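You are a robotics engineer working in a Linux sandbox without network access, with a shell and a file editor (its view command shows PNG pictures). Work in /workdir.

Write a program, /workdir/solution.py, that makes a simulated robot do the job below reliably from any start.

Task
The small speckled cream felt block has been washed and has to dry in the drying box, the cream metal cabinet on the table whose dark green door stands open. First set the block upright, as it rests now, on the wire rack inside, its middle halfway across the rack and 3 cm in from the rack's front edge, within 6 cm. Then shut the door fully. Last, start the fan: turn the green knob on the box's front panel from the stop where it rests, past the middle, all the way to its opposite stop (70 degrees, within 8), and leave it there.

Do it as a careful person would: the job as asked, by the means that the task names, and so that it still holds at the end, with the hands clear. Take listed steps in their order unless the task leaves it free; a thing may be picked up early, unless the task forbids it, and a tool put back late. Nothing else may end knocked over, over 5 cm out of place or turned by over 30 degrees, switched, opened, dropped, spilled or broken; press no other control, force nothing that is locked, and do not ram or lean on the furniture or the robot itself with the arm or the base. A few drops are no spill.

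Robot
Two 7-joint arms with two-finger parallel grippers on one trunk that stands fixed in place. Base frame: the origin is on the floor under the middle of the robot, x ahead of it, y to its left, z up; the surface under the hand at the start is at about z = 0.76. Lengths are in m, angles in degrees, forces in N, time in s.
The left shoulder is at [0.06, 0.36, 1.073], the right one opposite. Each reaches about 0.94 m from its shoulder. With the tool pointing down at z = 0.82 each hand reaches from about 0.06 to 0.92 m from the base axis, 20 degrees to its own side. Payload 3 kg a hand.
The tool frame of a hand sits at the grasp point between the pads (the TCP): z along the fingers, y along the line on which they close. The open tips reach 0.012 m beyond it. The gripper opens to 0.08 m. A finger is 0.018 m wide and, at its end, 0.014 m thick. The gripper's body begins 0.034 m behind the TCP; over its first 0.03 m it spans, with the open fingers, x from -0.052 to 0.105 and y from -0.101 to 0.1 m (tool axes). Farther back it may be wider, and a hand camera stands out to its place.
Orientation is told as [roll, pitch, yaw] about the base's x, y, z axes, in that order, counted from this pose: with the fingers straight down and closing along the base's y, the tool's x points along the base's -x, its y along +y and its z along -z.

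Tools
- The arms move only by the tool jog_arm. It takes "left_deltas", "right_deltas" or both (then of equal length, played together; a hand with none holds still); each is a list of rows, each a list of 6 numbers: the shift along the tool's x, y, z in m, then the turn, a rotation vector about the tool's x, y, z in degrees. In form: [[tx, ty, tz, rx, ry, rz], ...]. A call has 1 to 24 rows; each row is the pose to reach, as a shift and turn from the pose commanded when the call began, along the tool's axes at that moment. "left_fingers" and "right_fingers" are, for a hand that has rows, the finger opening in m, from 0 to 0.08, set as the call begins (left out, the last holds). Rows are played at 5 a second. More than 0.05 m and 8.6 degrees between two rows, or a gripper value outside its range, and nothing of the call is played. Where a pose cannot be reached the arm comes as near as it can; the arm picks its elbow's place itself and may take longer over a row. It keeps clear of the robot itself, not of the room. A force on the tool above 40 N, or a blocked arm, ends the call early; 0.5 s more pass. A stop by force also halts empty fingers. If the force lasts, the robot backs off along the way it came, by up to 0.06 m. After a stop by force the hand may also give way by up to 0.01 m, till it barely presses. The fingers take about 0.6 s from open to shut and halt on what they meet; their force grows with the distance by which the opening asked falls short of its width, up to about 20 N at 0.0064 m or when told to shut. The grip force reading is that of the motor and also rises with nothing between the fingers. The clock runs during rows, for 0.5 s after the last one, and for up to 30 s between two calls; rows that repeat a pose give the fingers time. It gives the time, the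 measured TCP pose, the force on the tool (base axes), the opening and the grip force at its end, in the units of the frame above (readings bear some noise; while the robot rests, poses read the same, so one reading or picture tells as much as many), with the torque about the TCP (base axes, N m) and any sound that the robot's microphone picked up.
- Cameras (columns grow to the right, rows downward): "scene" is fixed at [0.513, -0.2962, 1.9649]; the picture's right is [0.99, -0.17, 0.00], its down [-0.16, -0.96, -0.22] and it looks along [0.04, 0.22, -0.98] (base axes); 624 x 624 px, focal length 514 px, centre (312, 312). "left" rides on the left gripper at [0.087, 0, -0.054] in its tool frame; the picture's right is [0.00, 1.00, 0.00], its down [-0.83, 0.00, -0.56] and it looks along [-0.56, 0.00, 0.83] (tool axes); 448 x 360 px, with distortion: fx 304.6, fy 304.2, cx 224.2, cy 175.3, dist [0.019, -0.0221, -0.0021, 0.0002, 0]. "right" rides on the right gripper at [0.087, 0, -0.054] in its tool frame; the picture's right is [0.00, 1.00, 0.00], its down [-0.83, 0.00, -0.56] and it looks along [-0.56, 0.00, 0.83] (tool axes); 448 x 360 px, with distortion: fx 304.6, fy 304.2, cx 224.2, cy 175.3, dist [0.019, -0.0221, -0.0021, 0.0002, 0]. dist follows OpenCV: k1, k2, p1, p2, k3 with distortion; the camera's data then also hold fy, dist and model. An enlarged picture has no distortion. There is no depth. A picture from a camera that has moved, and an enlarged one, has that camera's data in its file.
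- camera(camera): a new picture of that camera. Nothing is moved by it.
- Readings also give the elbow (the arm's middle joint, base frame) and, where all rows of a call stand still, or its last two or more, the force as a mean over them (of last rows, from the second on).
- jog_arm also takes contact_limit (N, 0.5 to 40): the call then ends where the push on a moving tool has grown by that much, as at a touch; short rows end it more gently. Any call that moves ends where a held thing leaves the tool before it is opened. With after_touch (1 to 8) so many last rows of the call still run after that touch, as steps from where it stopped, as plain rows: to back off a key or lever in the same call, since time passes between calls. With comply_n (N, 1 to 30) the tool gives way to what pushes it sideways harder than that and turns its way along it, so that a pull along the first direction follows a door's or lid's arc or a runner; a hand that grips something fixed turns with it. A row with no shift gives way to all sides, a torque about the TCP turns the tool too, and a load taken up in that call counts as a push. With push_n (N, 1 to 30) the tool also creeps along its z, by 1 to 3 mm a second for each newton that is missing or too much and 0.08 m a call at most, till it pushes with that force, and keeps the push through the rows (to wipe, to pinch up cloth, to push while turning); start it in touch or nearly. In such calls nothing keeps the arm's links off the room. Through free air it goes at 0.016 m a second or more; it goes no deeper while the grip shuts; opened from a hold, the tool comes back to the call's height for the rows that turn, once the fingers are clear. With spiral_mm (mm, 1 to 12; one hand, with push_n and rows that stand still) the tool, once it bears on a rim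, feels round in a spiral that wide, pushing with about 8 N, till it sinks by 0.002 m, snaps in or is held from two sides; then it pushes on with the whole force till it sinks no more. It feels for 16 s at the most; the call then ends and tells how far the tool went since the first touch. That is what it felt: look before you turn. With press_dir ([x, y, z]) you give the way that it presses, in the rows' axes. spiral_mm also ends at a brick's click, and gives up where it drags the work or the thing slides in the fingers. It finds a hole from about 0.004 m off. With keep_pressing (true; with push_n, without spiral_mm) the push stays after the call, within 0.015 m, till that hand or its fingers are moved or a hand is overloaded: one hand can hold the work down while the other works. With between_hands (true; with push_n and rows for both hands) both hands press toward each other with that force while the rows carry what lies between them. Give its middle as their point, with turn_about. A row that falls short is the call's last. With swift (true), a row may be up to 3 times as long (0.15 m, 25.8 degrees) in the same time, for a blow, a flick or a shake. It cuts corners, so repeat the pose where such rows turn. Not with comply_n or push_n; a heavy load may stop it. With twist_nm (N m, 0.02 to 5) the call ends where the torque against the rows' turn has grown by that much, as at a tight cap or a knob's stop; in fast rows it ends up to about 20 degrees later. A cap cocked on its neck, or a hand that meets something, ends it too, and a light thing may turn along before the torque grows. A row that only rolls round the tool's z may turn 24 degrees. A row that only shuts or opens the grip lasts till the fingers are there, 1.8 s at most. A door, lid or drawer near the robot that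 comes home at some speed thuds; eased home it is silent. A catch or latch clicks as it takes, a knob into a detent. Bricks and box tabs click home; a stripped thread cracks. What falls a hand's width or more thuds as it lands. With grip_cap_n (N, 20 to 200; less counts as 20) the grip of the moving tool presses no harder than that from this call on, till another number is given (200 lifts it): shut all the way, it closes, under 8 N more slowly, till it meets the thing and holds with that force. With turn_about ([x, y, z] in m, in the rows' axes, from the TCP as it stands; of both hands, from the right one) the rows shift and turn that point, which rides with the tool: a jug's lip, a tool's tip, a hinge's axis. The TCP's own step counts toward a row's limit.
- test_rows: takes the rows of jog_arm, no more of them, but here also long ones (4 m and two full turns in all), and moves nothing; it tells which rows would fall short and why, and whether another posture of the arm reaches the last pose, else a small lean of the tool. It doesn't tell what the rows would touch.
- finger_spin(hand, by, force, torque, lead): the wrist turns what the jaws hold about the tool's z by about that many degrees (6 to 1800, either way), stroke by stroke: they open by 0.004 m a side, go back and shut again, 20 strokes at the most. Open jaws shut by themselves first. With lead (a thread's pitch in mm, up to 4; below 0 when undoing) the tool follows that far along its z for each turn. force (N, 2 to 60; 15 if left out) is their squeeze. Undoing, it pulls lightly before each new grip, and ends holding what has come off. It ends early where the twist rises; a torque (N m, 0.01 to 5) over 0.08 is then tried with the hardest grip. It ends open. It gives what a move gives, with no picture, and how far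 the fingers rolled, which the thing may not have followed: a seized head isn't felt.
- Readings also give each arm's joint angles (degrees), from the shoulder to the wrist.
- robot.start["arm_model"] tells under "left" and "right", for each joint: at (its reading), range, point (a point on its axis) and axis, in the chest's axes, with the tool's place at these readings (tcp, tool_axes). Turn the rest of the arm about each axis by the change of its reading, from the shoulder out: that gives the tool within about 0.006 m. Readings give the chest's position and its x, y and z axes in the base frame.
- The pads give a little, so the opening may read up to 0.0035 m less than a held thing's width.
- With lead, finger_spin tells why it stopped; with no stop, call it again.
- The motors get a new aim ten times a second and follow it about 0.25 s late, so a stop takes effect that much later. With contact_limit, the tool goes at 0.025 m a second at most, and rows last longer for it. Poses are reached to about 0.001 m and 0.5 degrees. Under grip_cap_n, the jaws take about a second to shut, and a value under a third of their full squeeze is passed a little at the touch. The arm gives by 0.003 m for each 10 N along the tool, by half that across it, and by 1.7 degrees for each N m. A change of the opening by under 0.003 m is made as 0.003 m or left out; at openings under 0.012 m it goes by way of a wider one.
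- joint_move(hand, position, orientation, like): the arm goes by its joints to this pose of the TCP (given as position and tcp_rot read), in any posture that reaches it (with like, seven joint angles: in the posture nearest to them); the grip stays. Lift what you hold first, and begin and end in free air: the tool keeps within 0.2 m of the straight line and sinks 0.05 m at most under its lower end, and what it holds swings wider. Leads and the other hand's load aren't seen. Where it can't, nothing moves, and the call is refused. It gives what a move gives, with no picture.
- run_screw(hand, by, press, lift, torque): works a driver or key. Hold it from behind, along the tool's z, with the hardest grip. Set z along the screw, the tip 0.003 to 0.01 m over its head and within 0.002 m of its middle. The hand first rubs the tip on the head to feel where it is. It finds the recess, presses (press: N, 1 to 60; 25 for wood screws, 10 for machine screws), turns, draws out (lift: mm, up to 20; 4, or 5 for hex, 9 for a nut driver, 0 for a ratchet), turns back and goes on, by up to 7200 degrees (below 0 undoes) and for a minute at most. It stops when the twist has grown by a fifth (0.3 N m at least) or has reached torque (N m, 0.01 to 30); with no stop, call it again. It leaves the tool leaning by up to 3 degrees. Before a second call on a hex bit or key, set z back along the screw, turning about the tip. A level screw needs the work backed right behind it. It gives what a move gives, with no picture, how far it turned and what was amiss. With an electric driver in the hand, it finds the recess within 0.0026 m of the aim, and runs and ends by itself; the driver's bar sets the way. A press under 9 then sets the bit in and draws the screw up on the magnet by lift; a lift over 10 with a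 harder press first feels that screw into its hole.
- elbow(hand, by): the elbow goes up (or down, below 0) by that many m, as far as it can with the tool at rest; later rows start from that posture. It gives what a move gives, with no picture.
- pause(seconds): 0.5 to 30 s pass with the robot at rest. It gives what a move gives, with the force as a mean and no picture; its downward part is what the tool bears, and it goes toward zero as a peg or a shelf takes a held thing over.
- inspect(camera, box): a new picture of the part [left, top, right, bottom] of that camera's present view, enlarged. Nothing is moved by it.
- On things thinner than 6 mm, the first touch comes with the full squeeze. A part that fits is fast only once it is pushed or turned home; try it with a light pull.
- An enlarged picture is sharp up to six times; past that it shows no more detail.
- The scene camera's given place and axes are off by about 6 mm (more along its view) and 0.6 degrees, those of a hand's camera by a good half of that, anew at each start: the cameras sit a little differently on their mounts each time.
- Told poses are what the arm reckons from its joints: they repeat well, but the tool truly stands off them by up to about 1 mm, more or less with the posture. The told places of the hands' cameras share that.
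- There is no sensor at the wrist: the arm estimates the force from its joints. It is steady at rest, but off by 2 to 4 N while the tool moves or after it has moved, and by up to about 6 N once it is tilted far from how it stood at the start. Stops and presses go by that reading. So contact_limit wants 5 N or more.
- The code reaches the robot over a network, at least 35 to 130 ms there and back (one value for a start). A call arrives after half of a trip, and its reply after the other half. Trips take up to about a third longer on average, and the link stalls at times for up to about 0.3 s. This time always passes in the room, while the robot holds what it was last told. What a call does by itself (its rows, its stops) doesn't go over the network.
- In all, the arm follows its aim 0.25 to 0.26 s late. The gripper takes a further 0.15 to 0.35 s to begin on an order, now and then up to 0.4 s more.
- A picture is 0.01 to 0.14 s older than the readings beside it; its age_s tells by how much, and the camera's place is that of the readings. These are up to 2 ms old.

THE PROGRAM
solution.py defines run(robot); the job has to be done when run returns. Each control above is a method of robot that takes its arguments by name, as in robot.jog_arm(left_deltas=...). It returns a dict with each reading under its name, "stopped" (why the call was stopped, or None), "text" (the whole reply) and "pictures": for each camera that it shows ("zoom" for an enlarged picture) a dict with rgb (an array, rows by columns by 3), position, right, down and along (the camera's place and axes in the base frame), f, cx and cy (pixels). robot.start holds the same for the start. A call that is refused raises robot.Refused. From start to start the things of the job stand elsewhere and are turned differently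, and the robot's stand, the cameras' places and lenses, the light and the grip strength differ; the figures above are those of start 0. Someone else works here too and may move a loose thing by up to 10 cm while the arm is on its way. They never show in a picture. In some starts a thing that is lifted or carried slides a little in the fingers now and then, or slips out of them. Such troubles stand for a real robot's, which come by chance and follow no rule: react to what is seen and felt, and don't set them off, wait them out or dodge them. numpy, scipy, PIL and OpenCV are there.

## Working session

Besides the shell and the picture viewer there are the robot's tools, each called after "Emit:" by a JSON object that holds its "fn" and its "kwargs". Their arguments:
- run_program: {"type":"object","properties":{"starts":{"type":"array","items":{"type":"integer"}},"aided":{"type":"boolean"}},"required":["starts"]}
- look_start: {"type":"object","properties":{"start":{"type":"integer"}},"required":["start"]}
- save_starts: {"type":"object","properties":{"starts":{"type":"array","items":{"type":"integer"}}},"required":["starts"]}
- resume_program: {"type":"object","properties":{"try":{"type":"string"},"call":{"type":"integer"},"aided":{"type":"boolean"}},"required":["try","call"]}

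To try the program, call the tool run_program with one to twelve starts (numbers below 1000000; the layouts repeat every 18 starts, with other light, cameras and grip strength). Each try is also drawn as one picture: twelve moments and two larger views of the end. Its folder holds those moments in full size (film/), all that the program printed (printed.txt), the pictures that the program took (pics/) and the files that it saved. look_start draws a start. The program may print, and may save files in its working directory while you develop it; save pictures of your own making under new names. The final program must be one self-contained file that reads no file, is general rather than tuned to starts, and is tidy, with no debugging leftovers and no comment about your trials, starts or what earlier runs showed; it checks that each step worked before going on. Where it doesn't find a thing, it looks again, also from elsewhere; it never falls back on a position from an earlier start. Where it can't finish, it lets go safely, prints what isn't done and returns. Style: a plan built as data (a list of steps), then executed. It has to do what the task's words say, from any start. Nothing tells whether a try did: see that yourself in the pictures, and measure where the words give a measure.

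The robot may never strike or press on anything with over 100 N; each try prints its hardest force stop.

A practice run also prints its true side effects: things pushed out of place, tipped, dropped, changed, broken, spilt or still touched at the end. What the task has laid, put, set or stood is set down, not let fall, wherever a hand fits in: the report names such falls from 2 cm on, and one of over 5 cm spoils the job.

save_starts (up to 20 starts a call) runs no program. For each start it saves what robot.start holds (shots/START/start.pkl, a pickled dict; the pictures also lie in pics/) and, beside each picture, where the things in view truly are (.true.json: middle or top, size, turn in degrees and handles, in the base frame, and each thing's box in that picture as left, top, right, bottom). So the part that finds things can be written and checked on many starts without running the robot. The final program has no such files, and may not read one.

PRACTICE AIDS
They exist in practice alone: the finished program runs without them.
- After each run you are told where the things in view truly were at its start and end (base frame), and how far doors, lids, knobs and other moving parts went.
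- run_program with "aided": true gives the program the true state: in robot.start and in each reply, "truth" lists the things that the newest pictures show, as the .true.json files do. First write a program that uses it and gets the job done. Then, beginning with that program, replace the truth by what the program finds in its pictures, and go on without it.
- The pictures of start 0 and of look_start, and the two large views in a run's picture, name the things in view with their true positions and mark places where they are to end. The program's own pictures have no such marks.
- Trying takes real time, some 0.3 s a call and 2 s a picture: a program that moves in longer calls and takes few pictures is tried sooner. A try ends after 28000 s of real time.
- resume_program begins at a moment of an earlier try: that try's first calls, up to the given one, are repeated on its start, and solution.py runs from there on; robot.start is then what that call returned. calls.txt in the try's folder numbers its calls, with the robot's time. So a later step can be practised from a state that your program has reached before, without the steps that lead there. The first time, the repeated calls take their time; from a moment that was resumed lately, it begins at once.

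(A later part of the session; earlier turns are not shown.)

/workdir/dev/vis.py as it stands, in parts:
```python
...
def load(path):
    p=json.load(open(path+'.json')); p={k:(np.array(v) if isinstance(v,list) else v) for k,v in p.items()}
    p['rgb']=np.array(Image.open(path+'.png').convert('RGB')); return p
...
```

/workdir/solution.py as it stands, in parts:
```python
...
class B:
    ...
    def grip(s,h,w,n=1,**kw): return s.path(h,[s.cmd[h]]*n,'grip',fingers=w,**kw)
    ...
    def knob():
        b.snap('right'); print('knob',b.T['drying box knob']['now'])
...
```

```bash
mkdir -p /workdir/dev/src; cd /workdir/dev/src
cat > 10_head.py <<'E'
"""Dry the felt block: set it on the rack of the drying box, shut the door, start the fan.

Lengths are in m, angles in degrees. The box's frame has its origin on the table under the
door's hinge, x into the box, y to the left and z up.
"""
from collections import namedtuple
from itertools import product

import cv2
import numpy as np
from scipy.optimize import least_squares, minimize
from scipy.spatial.transform import Rotation

TABLE_Z = 0.76
TRAVEL_Z = TABLE_Z + 0.33           # a hand at this height passes over everything on the table
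UP = np.array([0.0, 0.0, 1.0])
FINGERS_DOWN = np.diag([-1.0, 1.0, -1.0])
OPEN = 0.08
TOUCH_N = 8

BLOCK_SIZE = (0.05, 0.04, 0.028)
RACK_HEIGHT = 0.042
RACK_GOAL = (0.064, -0.138)         # halfway across the rack, 3 cm in from its front edge
KNOB_Y, KNOB_Z = -0.322, 0.08
KNOB_FACE_X = -0.011
KNOB_WIDTH = 0.032
KNOB_STOP = 35                      # each stop lies this far from the middle

# Solids as (lowest corner, highest corner): the box's walls in its own frame, the door's parts
# in the door's frame (along the door from the hinge, outward, up).
WALLS = [((0.014, -0.368, 0.228), (0.294, 0.002, 0.240)),
         ((0.014, -0.008, 0.012), (0.294, 0.002, 0.240)),
         ((0.014, -0.368, 0.012), (0.294, -0.268, 0.240))]
DOOR_PARTS = [((0.0, -0.012, 0.016), (0.274, 0.0, 0.238)),
              ((0.248, 0.0, 0.05), (0.260, 0.042, 0.20))]

# Spheres (x, y, z, radius) in the tool frame that cover fingers, gripper, camera and wrist.
HAND = np.array([(0, y, z, 0.014) for y in (-0.045, 0.045) for z in (0.0, -0.02)]
                + [(0, y, z, 0.021) for y in np.linspace(-0.082, 0.082, 7) for z in (-0.053, -0.09)]
                + [(-0.04, 0, z, 0.017) for z in (-0.055, -0.075)]
                + [(0.094, 0, -0.066, 0.024)]
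                + [(0, 0, z, 0.05) for z in (-0.13, -0.17, -0.21, -0.25)])

Pose = namedtuple("Pose", "place axes")
Block = namedtuple("Block", "centre yaw size")


class Setback(Exception):
    """A step has not worked."""


# ---------------------------------------------------------------------------------- geometry

def wrap(angle, period=360):
    return (angle + period / 2) % period - period / 2


def spin(axis, angle):
    return Rotation.from_euler(axis, angle, degrees=True).as_matrix()


def tool_axes(heading, tilt=0, roll=0):
    """Fingers leaning by tilt toward heading; the camera trails at roll 0 and leads at 180."""
    return spin("z", heading) @ spin("y", -tilt) @ FINGERS_DOWN @ spin("z", roll)


def turn_between(a, b):
    """The rotation vector from axes a to axes b, told in a."""
    return Rotation.from_matrix(a.T @ b).as_rotvec(degrees=True)


def shifted(pose, by):
    return Pose(pose.place + by, pose.axes)


def at_height(pose, z):
    return shifted(pose, UP * (z - pose.place[2]))


def backed(pose, distance):
    return shifted(pose, -distance * pose.axes[:, 2])


def between(a, b, step, turn):
    """Evenly spaced poses from a (left out) to b."""
    rotation = turn_between(a.axes, b.axes)
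    count = int(max(np.linalg.norm(b.place - a.place) / step, np.linalg.norm(rotation) / turn)) + 1
    return [Pose(a.place + (b.place - a.place) * t,
                 a.axes @ Rotation.from_rotvec(rotation * t, degrees=True).as_matrix())
            for t in np.arange(1, count + 1) / count]


def door_axes(angle):
    """Columns: along the door, outward and up, in the box's frame."""
    s, c = np.sin(np.radians(angle)), np.cos(np.radians(angle))
    return np.array([[-s, -c, 0], [-c, s, 0], [0, 0, 1]])


def distance_to(points, solids):
    return np.min([np.linalg.norm(points - np.clip(points, low, high), axis=1)
                   for low, high in solids], axis=0)


class Box(namedtuple("Box", "x y yaw door")):
    """Where the drying box stands and how far its door is open."""

    def point(self, local):
        return np.asarray(local) @ spin("z", self.yaw).T + (self.x, self.y, TABLE_Z)

    def local(self, point):
        return (np.asarray(point) - (self.x, self.y, TABLE_Z)) @ spin("z", self.yaw)

    def pose(self, local, heading=0, tilt=0, roll=0):
        return Pose(self.point(local), tool_axes(self.yaw + heading, tilt, roll))

    def holds(self, point):
        x, y, _ = self.local(point)
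        return 0.014 < x < 0.294 and -0.268 < y < -0.008

    def clearance(self, pose):
        """The least gap between a hand at this pose and the box or its door."""
        points = self.local(pose.place + HAND[:, :3] @ pose.axes.T)
        gaps = np.minimum(distance_to(points, WALLS),
                          distance_to(points @ door_axes(self.door), DOOR_PARTS))
        return np.min(gaps - HAND[:, 3])


E
cat > 40_arm.py <<'E'
# -------------------------------------------------------------------------------------- arms

class Arm:
    """One arm with its hand and camera. Every move raises Setback unless it ends as asked."""

    def __init__(self, robot, side, readings):
        self.robot, self.side, self.readings = robot, side, readings
        self.sign = 1 if side == "right" else -1
        self.held_width = None
        model, chest = robot.start["arm_model"][side], np.array(robot.start["chest position"])
        self.model_joints = np.array(model["at"])
        self.limits = np.array(model["range"]).T
        self.pivots = chest + model["point"]
        self.shafts = np.array([a / np.linalg.norm(a) for a in np.array(model["axis"])])
        self.model_tool = Pose(chest + model["tcp"], np.array(model["tool_axes"]).T)
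        self.shoulder = self.pivots[1]

    def read(self, name):
        return np.array(self.readings[f"{self.side}_{name}"])

    @property
    def pose(self):
        return Pose(self.read("position"), spin("xyz", self.read("tcp_rot")) @ FINGERS_DOWN)

    def forward(self, joints):
        """The tool's pose and the elbow's place at these joint angles."""
        turns = Rotation.from_rotvec(self.shafts * (joints - self.model_joints)[:, None], degrees=True)
        axes, shift, places = np.eye(3), np.zeros(3), []
        for pivot, turn in zip(self.pivots, turns.as_matrix()):
            places.append(axes @ pivot + shift)
            axes = axes @ turn
            shift = places[-1] - axes @ pivot
        return Pose(axes @ self.model_tool.place + shift, axes @ self.model_tool.axes), places[3]

    def solve(self, pose, seed, keep):
        """Joint angles that reach the pose, with the joints in keep near the seed, or None."""
        low, high = self.limits
        seed = np.clip(seed, low + 2, high - 2)

        def misfit(joints):
            tool, _ = self.forward(joints)
            near_limit = np.maximum(0, 8 - np.minimum(joints - low, high - joints))
            return np.r_[300 * (tool.place - pose.place), 1.7 * turn_between(pose.axes, tool.axes),
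                         0.02 * near_limit, 0.004 * (joints - seed)[list(keep)]]

        fit = least_squares(misfit, seed, bounds=(low + 1, high - 1), max_nfev=60)
        return fit.x if np.linalg.norm(fit.fun[:6]) < 0.5 else None

    def bearing(self, place):
        offset = place - self.shoulder
        return np.degrees(np.arctan2(offset[1], offset[0]))

    def reach(self, place):
        return np.linalg.norm((place - self.shoulder)[:2])

    def elbow_up(self, pose):
        """The plain posture for a pose with the fingers more or less down, or None."""
        bearing = self.bearing(pose.place)
        heading = np.degrees(np.arctan2(-pose.axes[0, 1], pose.axes[1, 1]))
        wrist = wrap(self.sign * (bearing - heading) + 45) - 45
        return self.solve(pose, [self.sign * bearing, 25, 0, 105, 0, 50, wrist], keep=[2])

    def jog(self, rows, fingers=None, **options):
        """Play rows and tell whether they ran to their end."""
        if fingers is not None:
            options[f"{self.side}_fingers"] = float(fingers)
        options[f"{self.side}_deltas"] = np.asarray(rows, float).tolist()
        self.readings.update(self.robot.jog_arm(**options))
        self.check_hold()
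        return not self.readings["stopped"]

    def check_hold(self):
        if self.held_width is not None and abs(self.read("opening") - self.held_width) > 0.005:
            self.held_width = None
            raise Setback("the block has slipped out of the fingers")

    def check_arrival(self, goal):
        if (np.linalg.norm(self.pose.place - goal.place) > 0.01
                or np.linalg.norm(turn_between(self.pose.axes, goal.axes)) > 5):
            raise Setback(f"the {self.side} hand has fallen short")

    def follow(self, *goals, step=0.03, turn=7, rows=24, **options):
        """Go along straight lines through the goals; False if the hand was stopped on the way."""
        way = [pose for a, b in zip((self.pose,) + goals, goals) for pose in between(a, b, step, turn)]
        for first in range(0, len(way), rows):
            here, part = self.pose, way[first:first + rows]
            if not self.jog([np.r_[(pose.place - here.place) @ here.axes, turn_between(here.axes, pose.axes)]
                             for pose in part], **options):
                return False
            self.check_arrival(part[-1])
        return True

    def move(self, *goals, **options):
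        if not self.follow(*goals, **options):
            raise Setback(f"the {self.side} hand has met something")

    def touch(self, goal, force=TOUCH_N, step=0.008):
        """Creep toward the goal and tell whether something was touched."""
        return not self.follow(goal, step=step, contact_limit=force)

    def swing(self, goal, posture=None):
        """Go through free air by the joints."""
        posture = self.elbow_up(goal) if posture is None else posture
        if posture is None:
            raise Setback(f"a place is beyond the {self.side} arm's reach")
        angles = Rotation.from_matrix(goal.axes @ FINGERS_DOWN).as_euler("xyz", degrees=True)
        self.readings.update(self.robot.joint_move(
            hand=self.side, position=goal.place.tolist(), orientation=angles.tolist(),
            like=posture.tolist()))
        self.check_arrival(goal)

    def set_fingers(self, opening):
        self.held_width = None
        self.jog(np.zeros((1, 6)), fingers=opening)
        return self.read("opening")

    def look(self):
        return View(self.robot.camera(camera=self.side)["pictures"][self.side], self.side, self.pose)


E
cat > 50_job.py <<'E'
# ----------------------------------------------------------------------------------- the job

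PARKED = {"left": Pose(np.array([0.42, 0.52, 1.17]), tool_axes(0)),
          "right": Pose(np.array([0.42, -0.36, 1.17]), tool_axes(0))}
UPRIGHT_REACH = 0.75                # how far from its shoulder an arm works with the fingers down

# Places in the box's frame.
RELAY = (-0.40, 0.12)               # both hands reach the block here
LANE_X = -0.37                      # a hand passes the open door's end here
STAGE = (-0.075, -0.20)             # here the block is taken anew, by a hand that fits into the box
LOAD_HEADING, LOAD_TILT = 15, 39
PUSH_RADIUS, PUSH_HEIGHT = 0.22, 0.225


class Job:
    """The steps of the job and what they have found out so far."""

    def __init__(self, robot):
        self.robot = robot
        readings = dict(robot.start)
        self.left, self.right = Arm(robot, "left", readings), Arm(robot, "right", readings)
        self.eyes = Eyes(robot)
        self.block = None
        self.failed_headings = []
        self.exits = {self.left: [], self.right: []}
        self.knob_way = None

    @property
    def box(self):
        return self.eyes.box

    # Getting about.

    def withdraw(self, arm):
        """Let go and take the hand up to travel height by its present way out."""
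        if arm.held_width is not None:
            arm.touch(at_height(arm.pose, TABLE_Z + 0.012))
            arm.set_fingers(OPEN)
        while self.exits[arm]:
            self.exits[arm].pop()()
        if arm.pose.place[2] < TRAVEL_Z - 0.02:
            arm.move(at_height(arm.pose, TRAVEL_Z), step=0.04)
        if arm.read("opening") < OPEN - 0.005:
            arm.set_fingers(OPEN)

    def park(self, arm):
        self.withdraw(arm)
        if np.linalg.norm(arm.pose.place - PARKED[arm.side].place) > 0.02:
            arm.swing(PARKED[arm.side])

    def travel(self, arm, goal):
        """Bring the hand over the goal at travel height, with the other arm out of the way."""
        self.park(self.left if arm is self.right else self.right)
        self.withdraw(arm)
        arm.swing(at_height(goal, max(TRAVEL_Z, goal.place[2])))

    def arm_for(self, place):
        far = self.right.reach(place) > UPRIGHT_REACH and self.box.local(place)[1] > 0.1
        return self.left if far else self.right

    # Looking.

    def survey_box(self):
        self.park(self.left)
        self.withdraw(self.right)
        if not self.eyes.spot_box():
            self.park(self.right)
            if not self.eyes.spot_box():
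                raise Setback("the drying box is not to be seen")
        for local, heading, tilt in (((-0.30, -0.17, 0.33), 0, 20), ((-0.30, -0.13, 0.36), 40, 0)):
            self.travel(self.right, self.box.pose(local, heading, tilt))
            self.eyes.add_view(self.right.look())
        if not self.eyes.measure_box():
            raise Setback("the drying box cannot be measured")

    def find_block(self):
        for arm in (self.left, self.right):
            self.withdraw(arm)
        self.block = self.eyes.block_in_scene(self.block)
        if self.block is None:
            self.park(self.right)
            self.park(self.left)
            self.block = self.eyes.block_in_scene(None)
        if self.block is None:
            raise Setback("the felt block is not to be seen")

    def see_block(self, arm):
        """Look at the block with the hand's camera and tell how far it is from where it was."""
        seen = self.eyes.block_in(arm.look(), self.block)
        if seen is None:
            raise Setback("the block is no longer where it was")
        moved = np.linalg.norm(seen.centre - self.block.centre)
        self.block = seen
        return moved

    # Carrying the block with the fingers down.

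    def upright_grasp(self, arm):
        """The best pose for taking the block from above, and the block's width in that grip."""
        options = []
        for quarter, skew in product(range(4), (0, -12, 12, -24, 24)):
            heading = wrap(self.block.yaw + 90 * quarter + skew)
            pose = Pose(self.block.centre + 0.003 * UP, tool_axes(heading))
            gap = min(self.box.clearance(shifted(pose, UP * z)) for z in (0, 0.08, 0.16))
            wrist = arm.sign * (arm.bearing(pose.place) - heading)
            if gap > 0.008 and -150 < wrist < 105:
                cost = (abs(wrap(heading - self.box.yaw)) / 90 + abs(skew) / 8 + 0.5 * (quarter % 2)
                        + 100 * max(0, 0.035 - gap)
                        + 2 * sum(abs(wrap(heading - failed, 180)) < 45 for failed in self.failed_headings))
                options.append((cost, heading, pose, self.block.size[1 - quarter % 2]))
        if not options:
            raise Setback("there is no room for the hand at the block")
        return min(options, key=lambda option: option[0])[1:]

    def close_on_block(self, arm, width):
        opening = arm.set_fingers(0.0)
        if not width - 0.006 < opening < width + 0.003:
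            arm.set_fingers(OPEN)
            raise Setback("the fingers have not closed on the block")
        arm.held_width = opening

    def take_from_above(self, arm):
        self.travel(arm, shifted(self.upright_grasp(arm)[1], 0.2 * UP))
        for height in (0.20, 0.10, 0.05, 0.05, 0.05):
            heading, grasp, width = self.upright_grasp(arm)
            goal = shifted(grasp, height * UP)
            way = between(arm.pose, goal, 0.02, 7)
            if min(self.box.clearance(pose) for pose in way) < 0.008:
                self.travel(arm, goal)
            arm.move(goal, step=0.04)
            if self.see_block(arm) < 0.006 and height < 0.06:
                break
        heading, grasp, width = self.upright_grasp(arm)
        if np.linalg.norm(turn_between(arm.pose.axes, grasp.axes)) > 20:
            raise Setback("the block has been turned")
        arm.move(shifted(grasp, 0.04 * UP))
        if arm.touch(grasp):
            self.failed_headings.append(heading)
            raise Setback("a finger has landed on something")
        self.close_on_block(arm, width)
        return grasp

    def carry(self, arm, route):
        """Take the block, carry it low along a route of (x, y, heading) and set it down."""
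        grasp = self.take_from_above(arm)
        height = grasp.place[2] - TABLE_Z + 0.024
        way = [at_height(grasp, TABLE_Z + height)] + [self.box.pose((x, y, height), heading)
                                                      for x, y, heading in route]
        arm.move(way[0], step=0.012)
        for goal in way[1:]:
            for part in between(arm.pose, goal, 0.13, 35):
                arm.move(part, step=0.025)
                self.block = self.block._replace(centre=part.place - 0.027 * UP)
        arm.touch(at_height(way[-1], grasp.place[2] - 0.006))
        arm.set_fingers(OPEN)
        arm.move(at_height(way[-1], grasp.place[2] + 0.09))
        self.see_block(arm)

    def relay_block(self):
        if self.arm_for(self.block.centre) is self.left:
            x, y, _ = self.box.local(self.block.centre)
            self.carry(self.left, [(*RELAY, 0)])

    def at_stage(self):
        x, y, _ = self.box.local(self.block.centre)
        return x > STAGE[0] - 0.03 and -0.23 < y < -0.10

    def stage_block(self):
        if self.at_stage():
            return
        x, y, _ = self.box.local(self.block.centre)
        route = [(*STAGE, LOAD_HEADING)]
        if y > -0.13:
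            route.insert(0, (min(max(x, LANE_X), -0.1) if y < 0 else LANE_X, STAGE[1], 0))
        if y > 0:
            route.insert(0, (LANE_X, 0.15, 0))
        self.carry(self.right, route)

    # Loading the block with a leaning hand.

    def gate(self):
        return self.box.pose((-0.175, -0.22, 0.32), -20, 0, 180)

    def leave_box(self):
        x, y, z = self.box.local(self.right.pose.place)
        way = [self.box.pose((-0.12, -0.20, 0.09), LOAD_HEADING, LOAD_TILT, 180)]
        if x > -0.05:
            way.insert(0, Pose(self.box.point((-0.055, y, np.clip(z, 0.066, 0.075))), self.right.pose.axes))
        self.right.move(*way, step=0.02)
        self.right.swing(self.gate())

    def loading_posture(self, way):
        """The posture from which the arm can follow the way to its end on the rack."""
        twist = -35 - 0.8 * (self.box.yaw + LOAD_HEADING - self.right.bearing(way[-1].place))
        posture = self.right.solve(way[-1], [0, 60, 20, 70, twist, 5, -170 - twist], keep=[4])
        for a, b in zip(way[::-1], way[-2::-1]):
            for pose in between(a, b, 0.04, 10):
                if posture is None:
                    return None
                posture = self.right.solve(pose, posture, keep=range(7))
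        return posture

    def leaning_grasp(self):
        offset = wrap(self.block.yaw - self.box.yaw - LOAD_HEADING, 90)
        heading = LOAD_HEADING + np.clip(offset, -15, 15)
        across = abs(wrap(self.block.yaw - self.box.yaw - heading, 180)) > 45
        ahead = spin("z", self.box.yaw + heading)[:, 0]
        place = self.block.centre + 0.004 * UP - 0.008 * ahead
        return Pose(place, tool_axes(self.box.yaw + heading, LOAD_TILT, 180)), self.block.size[0 if across else 1]

    def load_block(self):
        arm = self.right
        height = RACK_HEIGHT + self.block.size[2] / 2 + 0.004
        mouth, over_rack = (self.box.pose((x, -0.132, height + 0.011), LOAD_HEADING, LOAD_TILT, 180)
                            for x in (-0.05, RACK_GOAL[0] - 0.010))
        grasp, width = self.leaning_grasp()
        posture = self.loading_posture([backed(grasp, 0.08), grasp, mouth, over_rack])
        if posture is None:
            raise Setback("the rack is beyond the arm's reach")
        self.travel(arm, self.gate())
        arm.swing(backed(grasp, 0.08), posture)
        self.exits[arm] = [self.leave_box]
        for _ in range(4):
            moved = self.see_block(arm)
            if not self.at_stage():
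                raise Setback("the block has been moved away")
            grasp, width = self.leaning_grasp()
            arm.move(backed(grasp, 0.06))
            if moved < 0.006:
                break
        if arm.touch(grasp):
            raise Setback("a finger has landed on something")
        self.close_on_block(arm, width)
        arm.move(shifted(grasp, 0.02 * UP), at_height(mouth, TABLE_Z + 0.04), step=0.02)
        arm.move(mouth, step=0.015)
        self.eyes.add_view(arm.look())
        if arm.touch(over_rack, step=0.02):
            raise Setback("the block has met something on its way in")
        if not arm.touch(at_height(over_rack, TABLE_Z + height - 0.015), step=0.005):
            raise Setback("the block has not met the rack")
        arm.set_fingers(OPEN)
        self.block = self.block._replace(centre=self.box.point((*RACK_GOAL, height - 0.004)))
        arm.move(self.box.pose((0.018, -0.14, 0.075), LOAD_HEADING, LOAD_TILT, 180), step=0.015)
        self.see_block(arm)
        if np.linalg.norm(self.box.local(self.block.centre)[:2] - RACK_GOAL) > 0.03:
            raise Setback("the block is not at its place on the rack")

    # The door.

    def pusher(self, angle, gap=0.0, height=PUSH_HEIGHT):
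        """The shut fingers' pose at the door's top rail, for a door open by this angle."""
        tilt = 40 * np.clip(1 - angle / 88, 0, 1)
        tip = 0.009 * np.cos(np.radians(tilt)) + 0.012 * np.sin(np.radians(tilt))
        return self.box.pose(door_axes(angle) @ (PUSH_RADIUS, tip + gap, height), -angle, tilt)

    def shut_door(self):
        arm = self.right
        self.travel(arm, self.box.pose((-0.30, -0.13, 0.36), 40, 0))
        angle = self.eyes.measure_door(arm.look())
        self.travel(arm, self.pusher(angle, 0.03))
        arm.set_fingers(0.0)
        self.exits[arm] = [lambda: arm.move(shifted(arm.pose, 0.04 * arm.pose.axes[:, 0]))]
        if arm.touch(self.pusher(angle, 0.03), step=0.02):
            raise Setback("the hand has landed on the door")
        arc = [self.pusher(a) for a in np.r_[np.arange(angle, 20, -4), np.arange(min(angle, 20), 6, -2.5)]]
        arm.move(*arc)
        arm.move(self.pusher(3), step=0.003)
        arm.touch(self.pusher(0, -0.012), force=10, step=0.003)
        gap = self.box.local(self.pusher(0).place)[0] - self.box.local(arm.pose.place)[0]
        self.exits[arm] = []
        arm.move(self.pusher(0, 0.04), self.pusher(0, 0.15, 0.27), fingers=OPEN)
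        if self.eyes.measure_door(arm.look()) > 1.5 or gap > 0.01:
            raise Setback("the door is not shut")

    # The knob.

    def at_knob(self, distance, roll=0):
        """A level hand on the knob's axis, this far short of gripping it."""
        return self.box.pose((KNOB_FACE_X - 0.002 - distance, KNOB_Y, KNOB_Z), 0, 90, 180 + roll)

    def knob_posture(self, pose):
        """Elbow out if that keeps it on the robot's side of the box's end, else elbow in."""
        posture = self.right.solve(pose, [-25, 45, 10, 100, 150, 55, 0], keep=[2])
        if posture is not None and self.box.local(self.right.forward(posture)[1])[1] > KNOB_Y + 0.03:
            return posture
        return self.right.solve(pose, [55, 70, -55, 100, -155, 50, 45], keep=[2])

    def read_knob(self):
        self.right.move(self.at_knob(0.05))
        return self.eyes.measure_knob(self.right.look())

    def turn_knob(self):
        arm = self.right
        if not self.exits[arm]:
            porch = self.box.pose((-0.17, -0.26, TRAVEL_Z - TABLE_Z), 0, 30)
            self.travel(arm, porch)
            arm.swing(self.at_knob(0.11), self.knob_posture(self.at_knob(0.11)))
            self.exits[arm] = [lambda: arm.move(self.at_knob(0.11))]
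        self.eyes.add_view(arm.look())
        angle = self.read_knob()
        self.knob_way = self.knob_way or -np.sign(angle)
        way, left_over = self.knob_way, KNOB_STOP - self.knob_way * angle
        for sweep in (left_over - 20, 20 + 12) if left_over > 35 else (left_over + 12,):
            arm.move(self.at_knob(0.02, -way * sweep / 2), fingers=0.05)
            if arm.touch(self.at_knob(0, -way * sweep / 2)):
                raise Setback("the hand has met something at the knob")
            if abs(arm.set_fingers(0.0) - KNOB_WIDTH) > 0.005:
                arm.set_fingers(0.05)
                raise Setback("the fingers have not closed on the knob")
            arm.follow(self.at_knob(0, way * sweep / 2), turn=2.5, twist_nm=0.5)
            arm.set_fingers(0.05)
        if way * self.read_knob() < KNOB_STOP - 5:
            raise Setback("the knob is not at its far stop")

    def clear_hands(self):
        for arm in (self.right, self.left):
            while self.exits[arm]:
                self.exits[arm].pop()()


E
cat > 60_plan.py <<'E'
# ---------------------------------------------------------------------------------- the plan

Step = namedtuple("Step", "name action back_to tries")

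PLAN = [
    Step("find the drying box", Job.survey_box, "find the drying box", 3),
    Step("find the block", Job.find_block, "find the block", 2),
    Step("bring the block within the right arm's reach", Job.relay_block, "find the block", 5),
    Step("bring the block to the front of the box", Job.stage_block, "find the block", 6),
    Step("set the block on the rack", Job.load_block, "find the block", 5),
    Step("shut the door", Job.shut_door, "shut the door", 3),
    Step("turn the knob to its far stop", Job.turn_knob, "turn the knob to its far stop", 4),
    Step("take the hands clear", Job.clear_hands, "take the hands clear", 2),
]


def run(robot):
    job = Job(robot)
    names = [step.name for step in PLAN]
    setbacks = dict.fromkeys(names, 0)
    index = 0
    while index < len(PLAN):
        step = PLAN[index]
        try:
            step.action(job)
            index += 1
        except (Setback, robot.Refused) as reason:
            print(f"Could not {step.name}: {reason}.")
            setbacks[step.name] += 1
            if setbacks[step.name] >= step.tries:
                print("Not done: " + "; ".join(names[index:]) + ".")
                return
            index = names.index(step.back_to)
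    print("The block is on the rack, the door is shut and the knob is at its far stop.")
E
cat > 90_harness.py <<'E'


# ======================= development harness =======================
import pickle as _pickle, sys as _sys, time as _time
class Spy:
    def __init__(s, robot):
        s.r = robot; s.start = robot.start; s.Refused = robot.Refused; s.T = {}; s.fresh = {}; s.log = []; s.n = 0; s.last = dict(robot.start)
        s.up(robot.start)
    def up(s, o):
        if o.get('truth') is not None and o.get('pictures'):
            s.fresh = {t['name']: t for t in o['truth']}; s.T.update(s.fresh)
    def __getattr__(s, name):
        def call(**kw):
            f = _sys._getframe(1); tags = []
            while f is not None:
                if isinstance(f.f_locals.get('self'), Job): tags.append('%s:%d' % (f.f_code.co_name, f.f_lineno))
                f = f.f_back
            tag = '<'.join(tags[:2])
            s.n += 1
            o = getattr(s.r, name)(**kw); s.up(o)
            rec = dict(n=s.n, tag=tag, call=name, kw={k: v for k, v in kw.items() if 'deltas' not in k}, truth=o.get('truth'))
            if name in ('jog_arm', 'joint_move'):
                s.last = o
                h = kw.get('hand') or ('left' if 'left_deltas' in kw else 'right')
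                extra = [l[:70] for l in o['text'].split('\n') if not l.startswith(('left_', 'right_', 'chest', 'time', 'right joints', 'left joints'))]
                rec.update(hand=h, q=o[h + '_joint angles'], line='%3d %-34s %s t=%.0f %s %s %s F%s op %.4f %s' % (s.n, tag, name[:3], o['time_s'], h[0], np.round(o[h + '_position'], 3), np.round(o[h + '_joint angles']).astype(int), o[h + '_force'], o[h + '_opening'], extra or ''))
            else:
                rec.update(line='%3d %-34s %s %s' % (s.n, tag, name, kw), pose={h: (s.last[h + '_position'], s.last[h + '_tcp_rot'], s.last[h + '_opening']) for h in ('left', 'right')})
            s.log.append(rec); s.save()
            return o
        return call
    def say(s, *a):
        s.log.append(dict(n=s.n, call='say', line='      ' + ' '.join(str(x) for x in a)))
    def save(s):
        _pickle.dump(s.log, open('log.pkl', 'wb')); open('log.txt', 'w').write('\n'.join(r['line'] for r in s.log) + '\n')
_run = run
def run(robot):
    global SPY, print
    SPY = Spy(robot); t = _time.process_time()
    import builtins
    def print(*a):
        SPY.say('PRINT', *a); builtins.print('[%d]' % SPY.n, *a)
    try: _run(SPY)
    finally:
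        SPY.save(); builtins.print('calls', SPY.n, 'sim time', SPY.last['time_s'], 'cpu %.0f' % (_time.process_time() - t))
E
cat > 30_eyes_truth.py <<'E'
class View:
    def __init__(self, picture, camera, tool=None): self.picture = picture
class Eyes:
    def __init__(self, robot): self.robot = robot; self.box = None
    def _door(self):
        d = self.robot.T['drying box door']; self.box = Box(d['pivot'][0], d['pivot'][1], 0.0, d['now']); return d['now']
    def _block(self):
        b = self.robot.fresh.get('felt block')
        if b is None: return None
        self.robot.say('block', b['centre'], b['yaw'], b['tilt'], b['size'], 'local', self.box.local(b['centre']).round(3))
        return Block(np.array(b['centre']), b['yaw'], BLOCK_SIZE)
    def spot_box(self): self.robot.camera(camera='scene'); self._door(); return True
    def add_view(self, view): pass
    def measure_box(self): return True
    def measure_door(self, view): return self._door()
    def measure_knob(self, view):
        self.robot.say('knob', self.robot.T['drying box knob']['now']); return self.robot.T['drying box knob']['now']
    def block_in_scene(self, near):
        p = self.robot.camera(camera='scene')['pictures']['scene']; b = self._block()
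        if b is not None:
            d = b.centre + np.random.uniform(-.12, .12, 3) * (1, 1, 0) - p['position']; u = p['cx'] + p['f'] * (d @ p['right']) / (d @ p['along']); v = p['cy'] + p['f'] * (d @ p['down']) / (d @ p['along'])
            u, v = np.clip([u, v], 105, 519); self.robot.inspect(camera='scene', box=[int(u - 104), int(v - 104), int(u + 104), int(v + 104)])
        return b
    def block_in(self, view, near): return self._block()


E
cd /workdir; cat dev/src/{10_head,30_eyes_truth,40_arm,50_job,60_plan,90_harness}.py > solution.py; python3 -c "import solution"; python3 - <<'E'
import pickle,numpy as np,time,solution as S
class R: start=pickle.load(open('shots/3/start.pkl','rb'))
for side in('left','right'):
    a=S.Arm(R,side,dict(R.start)); t=time.time()
    print(a.shoulder,a.forward(a.read('joint angles'))[0].place,a.pose.place,a.forward(a.read('joint angles'))[1],a.read('elbow'))
    print(a.elbow_up(S.PARKED[side]).round(),a.elbow_up(S.Pose(np.array([.5,0,1.1]),S.tool_axes(50))).round(),time.time()-t)
E
```

```text
[0.0601 0.3599 1.0729] [0.54988527 0.0458505  1.11946286] [0.5497 0.0455 1.1195] [0.15013336 0.3054936  1.38203591] [0.15   0.3049 1.382 ]
[-24. -30.  -0. 134.   0.  76. -24.] [ 39.   2.   0. 111.   0.  66.  89.] 0.09549427032470703
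[ 0.0601 -0.3601  1.0729] [ 0.41121931 -0.43306912  1.07532095] [ 0.4112 -0.4328  1.0758] [-0.04739573 -0.33957658  1.38059993] [-0.047  -0.3388  1.3811]
[  0. -36.   0. 138.  -0.  78.   0.] [ 39.   2.   0. 111.  -0.  66. -11.] 0.07320642471313477
```

Emit:
{"fn": "run_program", "kwargs": {"starts": [0,3,4,13], "aided": true}}

```text
start 0: the program ran to its end; ended at 146 s after 100 calls; force stops 3, the hardest at 131 N; side effects: none; picture: runs/008_start0/film.png
truly, at the start (base frame, m): felt block middle [0.393, 0.249, 0.774], turned -85.0 degrees; drying box door middle [0.752, -0.092, 0.887], turned to 88.0 degrees (shut 0.0, open 110.0); drying box knob middle [0.894, -0.404, 0.84], turned to -35.0 degrees (shut -35.0, open 35.0); wooden plaque middle [0.695, 0.12, 0.768], turned -81.0 degrees; berry coaster middle [0.705, 0.305, 0.767], turned -10.0 degrees; blue flower coaster middle [0.67, 0.415, 0.767], turned -50.0 degrees; sponge middle [0.85, 0.045, 0.776]; wax tin middle [0.85, 0.245, 0.77], turned -90.0 degrees
truly, at the end (base frame, m): felt block middle [0.957, -0.208, 0.816], turned -75.0 degrees; drying box door middle [0.901, -0.226, 0.887], turned to -0.0 degrees (shut 0.0, open 110.0); drying box knob middle [0.894, -0.404, 0.84], turned to -35.0 degrees (shut -35.0, open 35.0); drying box plug middle [0.82, -0.598, 0.92], turned -180.0 degrees; drying box cord middle [0.872, -0.54, 0.791]; old plaque middle [0.47, 0.615, 0.769], turned -90.0 degrees; cork facing middle [0.47, 0.45, 0.761], turned -90.0 degrees
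truly, parts that move: drying box door turns from 0 (shut) to 110 (open) degrees: 88 at the start, -0 to 88 on the way, -0 at the end; drying box knob turns from -35 (shut) to 35 (open) degrees: -35 at the start, -35 to -35 on the way, -35 at the end; drying box fan turns from 0 (shut) to 360 (open) degrees: 0 at the start, 0 to 0 on the way, 0 at the end; press plate slides from 0 (shut) to 14 (open) mm: -0 at the start, -0 to -0 on the way, -0 at the end; press ram slides from 0 (shut) to 36 (open) mm: 0 at the start, 0 to 0 on the way, 0 at the end; press screw turns from 0 (shut) to 1620 (open) degrees: 0 at the start, 0 to 0 on the way, 0 at the end
[22] Could not bring the block to the front of the box: the block has slipped out of the fingers.
[41] Could not bring the block to the front of the box: the block has slipped out of the fingers.
solution.py:618: UserWarning: Gimbal lock detected. Setting third angle to zero since it is not possible to uniquely determine all angles.
  step.action(job)
[93] Could not turn the knob to its far stop: the right hand has fallen short.
[96] Could not turn the knob to its far stop: the right hand has fallen short.
[99] Could not turn the knob to its far stop: the right hand has fallen short.
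[100] Could not turn the knob to its far stop: the right hand has fallen short.
[100] Not done: turn the knob to its far stop; take the hands clear.
calls 100 sim time 146.2 cpu 3

start 3: the program ran to its end; ended at 128 s after 70 calls; force stops 4, the hardest at 54 N; side effects: none; picture: runs/008_start3/film.png
truly, at the start (base frame, m): felt block middle [0.266, 0.102, 0.774], turned -25.0 degrees; drying box rack top [0.87, -0.27, 0.802], turned -90.0 degrees; drying box door middle [0.602, -0.142, 0.887], turned to 88.0 degrees (shut 0.0, open 110.0); drying box knob middle [0.744, -0.454, 0.84], turned to -35.0 degrees (shut -35.0, open 35.0); wooden plaque middle [0.545, 0.07, 0.768], turned -81.0 degrees; drying box plug middle [0.67, -0.648, 0.92], turned -180.0 degrees; sponge middle [0.7, -0.005, 0.776]; wax tin middle [0.7, 0.195, 0.77], turned -90.0 degrees; berry coaster middle [0.555, 0.255, 0.767], turned -10.0 degrees; mixing cup middle [0.682, 0.308, 0.795], turned -90.0 degrees
truly, at the end (base frame, m): felt block middle [0.808, -0.264, 0.816], turned 15.0 degrees; drying box rack top [0.87, -0.27, 0.802], turned -90.0 degrees; drying box door middle [0.751, -0.276, 0.887], turned to -0.0 degrees (shut 0.0, open 110.0); drying box knob middle [0.744, -0.454, 0.84], turned to -35.0 degrees (shut -35.0, open 35.0); drying box cord middle [0.722, -0.59, 0.791]; drying box plug middle [0.67, -0.648, 0.92], turned -180.0 degrees; old plaque middle [0.32, 0.565, 0.769], turned -90.0 degrees; plain coaster middle [0.545, 0.49, 0.767], turned -90.0 degrees; cork facing middle [0.32, 0.4, 0.761], turned -90.0 degrees; 34 mm flat brush middle [0.428, 0.702, 0.774], turned -155.0 degrees; blue flower coaster middle [0.52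, 0.365, 0.767], turned -50.0 degrees
truly, parts that move: drying box door turns from 0 (shut) to 110 (open) degrees: 88 at the start, -0 to 88 on the way, -0 at the end; drying box knob turns from -35 (shut) to 35 (open) degrees: -35 at the start, -35 to -35 on the way, -35 at the end; drying box fan turns from 0 (shut) to 360 (open) degrees: 0 at the start, 0 to 0 on the way, 0 at the end; press plate slides from 0 (shut) to 14 (open) mm: -0 at the start, -0 to -0 on the way, -0 at the end; press ram slides from 0 (shut) to 36 (open) mm: 0 at the start, 0 to 0 on the way, 0 at the end; press screw turns from 0 (shut) to 1620 (open) degrees: 0 at the start, 0 to 0 on the way, 0 at the end
solution.py:618: UserWarning: Gimbal lock detected. Setting third angle to zero since it is not possible to uniquely determine all angles.
  step.action(job)
[61] Could not turn the knob to its far stop: the right hand has fallen short.
[64] Could not turn the knob to its far stop: the right hand has fallen short.
[67] Could not turn the knob to its far stop: the right hand has fallen short.
[70] Could not turn the knob to its far stop: the right hand has fallen short.
[70] Not done: turn the knob to its far stop; take the hands clear.
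calls 70 sim time 128.0 cpu 2

start 4: the program ran to its end; ended at 177 s after 121 calls; force stops 4, the hardest at 58 N; side effects: none; picture: runs/008_start4/film.png
truly, at the start (base frame, m): felt block middle [0.567, 0.348, 0.774], turned 91.0 degrees; drying box rack top [1.02, -0.22, 0.802], turned -90.0 degrees; drying box door middle [0.752, -0.092, 0.887], turned to 88.0 degrees (shut 0.0, open 110.0); drying box knob middle [0.894, -0.404, 0.84], turned to -35.0 degrees (shut -35.0, open 35.0); wooden plaque middle [0.695, 0.12, 0.768], turned -81.0 degrees
truly, at the end (base frame, m): felt block middle [0.957, -0.213, 0.816], turned 105.0 degrees; drying box door middle [0.901, -0.226, 0.887], turned to -0.0 degrees (shut 0.0, open 110.0); drying box knob middle [0.894, -0.404, 0.84], turned to -35.0 degrees (shut -35.0, open 35.0); drying box cord middle [0.871, -0.54, 0.791]; drying box plug middle [0.82, -0.598, 0.92], turned 180.0 degrees; old plaque middle [0.47, 0.615, 0.769], turned -90.0 degrees; cork facing middle [0.47, 0.45, 0.761], turned -90.0 degrees
truly, parts that move: drying box door turns from 0 (shut) to 110 (open) degrees: 88 at the start, -0 to 88 on the way, -0 at the end; drying box knob turns from -35 (shut) to 35 (open) degrees: -35 at the start, -35 to -35 on the way, -35 at the end; drying box fan turns from 0 (shut) to 360 (open) degrees: 0 at the start, 0 to 0 on the way, 0 at the end; press plate slides from 0 (shut) to 14 (open) mm: -0 at the start, -0 to -0 on the way, -0 at the end; press screw turns from 0 (shut) to 1620 (open) degrees: 0 at the start, 0 to 0 on the way, 0 at the end
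[23] Could not bring the block within the right arm's reach: the block has slipped out of the fingers.
[42] Could not bring the block to the front of the box: the block has slipped out of the fingers.
[77] Could not set the block on the rack: the block has met something on its way in.
solution.py:618: UserWarning: Gimbal lock detected. Setting third angle to zero since it is not possible to uniquely determine all angles.
  step.action(job)
[112] Could not turn the knob to its far stop: the right hand has fallen short.
[115] Could not turn the knob to its far stop: the right hand has fallen short.
[118] Could not turn the knob to its far stop: the right hand has fallen short.
[121] Could not turn the knob to its far stop: the right hand has fallen short.
[121] Not done: turn the knob to its far stop; take the hands clear.
calls 121 sim time 177.4 cpu 4

start 13: the program ran to its end; ended at 208 s after 141 calls; force stops 0; side effects: none; picture: runs/008_start13/film.png
truly, at the start (base frame, m): felt block middle [0.483, -0.038, 0.774], turned -173.0 degrees; drying box rack top [0.92, -0.52, 0.802], turned -90.0 degrees; drying box door middle [0.652, -0.392, 0.887], turned to 88.0 degrees (shut 0.0, open 110.0); drying box knob middle [0.794, -0.704, 0.84], turned to -35.0 degrees (shut -35.0, open 35.0); berry coaster middle [0.605, 0.005, 0.767], turned -10.0 degrees; blue flower coaster middle [0.57, 0.115, 0.767], turned -50.0 degrees; mixing cup middle [0.732, 0.058, 0.795], turned -90.0 degrees; wooden plaque middle [0.595, -0.18, 0.768], turned -81.0 degrees; wax tin middle [0.75, -0.055, 0.77], turned -90.0 degrees; paint cup middle [0.72, 0.15, 0.79], turned -90.0 degrees; plain coaster middle [0.595, 0.24, 0.767], turned -90.0 degrees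; cork facing middle [0.37, 0.15, 0.761], turned -90.0 degrees; bead bowl middle [0.85, 0.04, 0.783], turned -90.0 degrees; bead jar lid middle [0.87, 0.16, 0.847], turned -90.0 degrees; sponge middle [0.75, -0.255, 0.776]
truly, at the end (base frame, m): felt block middle [0.858, -0.514, 0.816], turned -165.0 degrees; drying box rack top [0.92, -0.52, 0.802], turned -90.0 degrees; drying box door middle [0.801, -0.526, 0.887], turned to -0.0 degrees (shut 0.0, open 110.0); drying box knob middle [0.794, -0.704, 0.84], turned to 34.9 degrees (shut -35.0, open 35.0); drying box cord middle [0.772, -0.84, 0.791]; drying box plug middle [0.72, -0.898, 0.92], turned -180.0 degrees; drying box fan middle [1.061, -0.515, 0.895], turned to 72777.2 degrees (shut 0.0, open 360.0)
truly, parts that move: drying box door turns from 0 (shut) to 110 (open) degrees: 88 at the start, -0 to 88 on the way, -0 at the end; drying box knob turns from -35 (shut) to 35 (open) degrees: -35 at the start, -35 to 34.9 on the way, 34.9 at the end; press plate slides from 0 (shut) to 14 (open) mm: -0 at the start, -0 to -0 on the way, -0 at the end; press ram slides from 0 (shut) to 36 (open) mm: 0 at the start, 0 to 0 on the way, 0 at the end; press screw turns from 0 (shut) to 1620 (open) degrees: 0 at the start, 0 to 0 on the way, 0 at the end; drying box fan turns from 0 (shut) to 360 (open) degrees: 0 at the start, 0 to 72777.2 on the way, 72777.2 at the end
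[24] Could not bring the block to the front of the box: the block has slipped out of the fingers.
[42] Could not bring the block to the front of the box: the block has slipped out of the fingers.
[74] Could not set the block on the rack: the block has met something on its way in.
[90] Could not set the block on the rack: the block has met something on its way in.
solution.py:618: UserWarning: Gimbal lock detected. Setting third angle to zero since it is not possible to uniquely determine all angles.
  step.action(job)
[141] The block is on the rack, the door is shut and the knob is at its far stop.
calls 141 sim time 208.4 cpu 3
```

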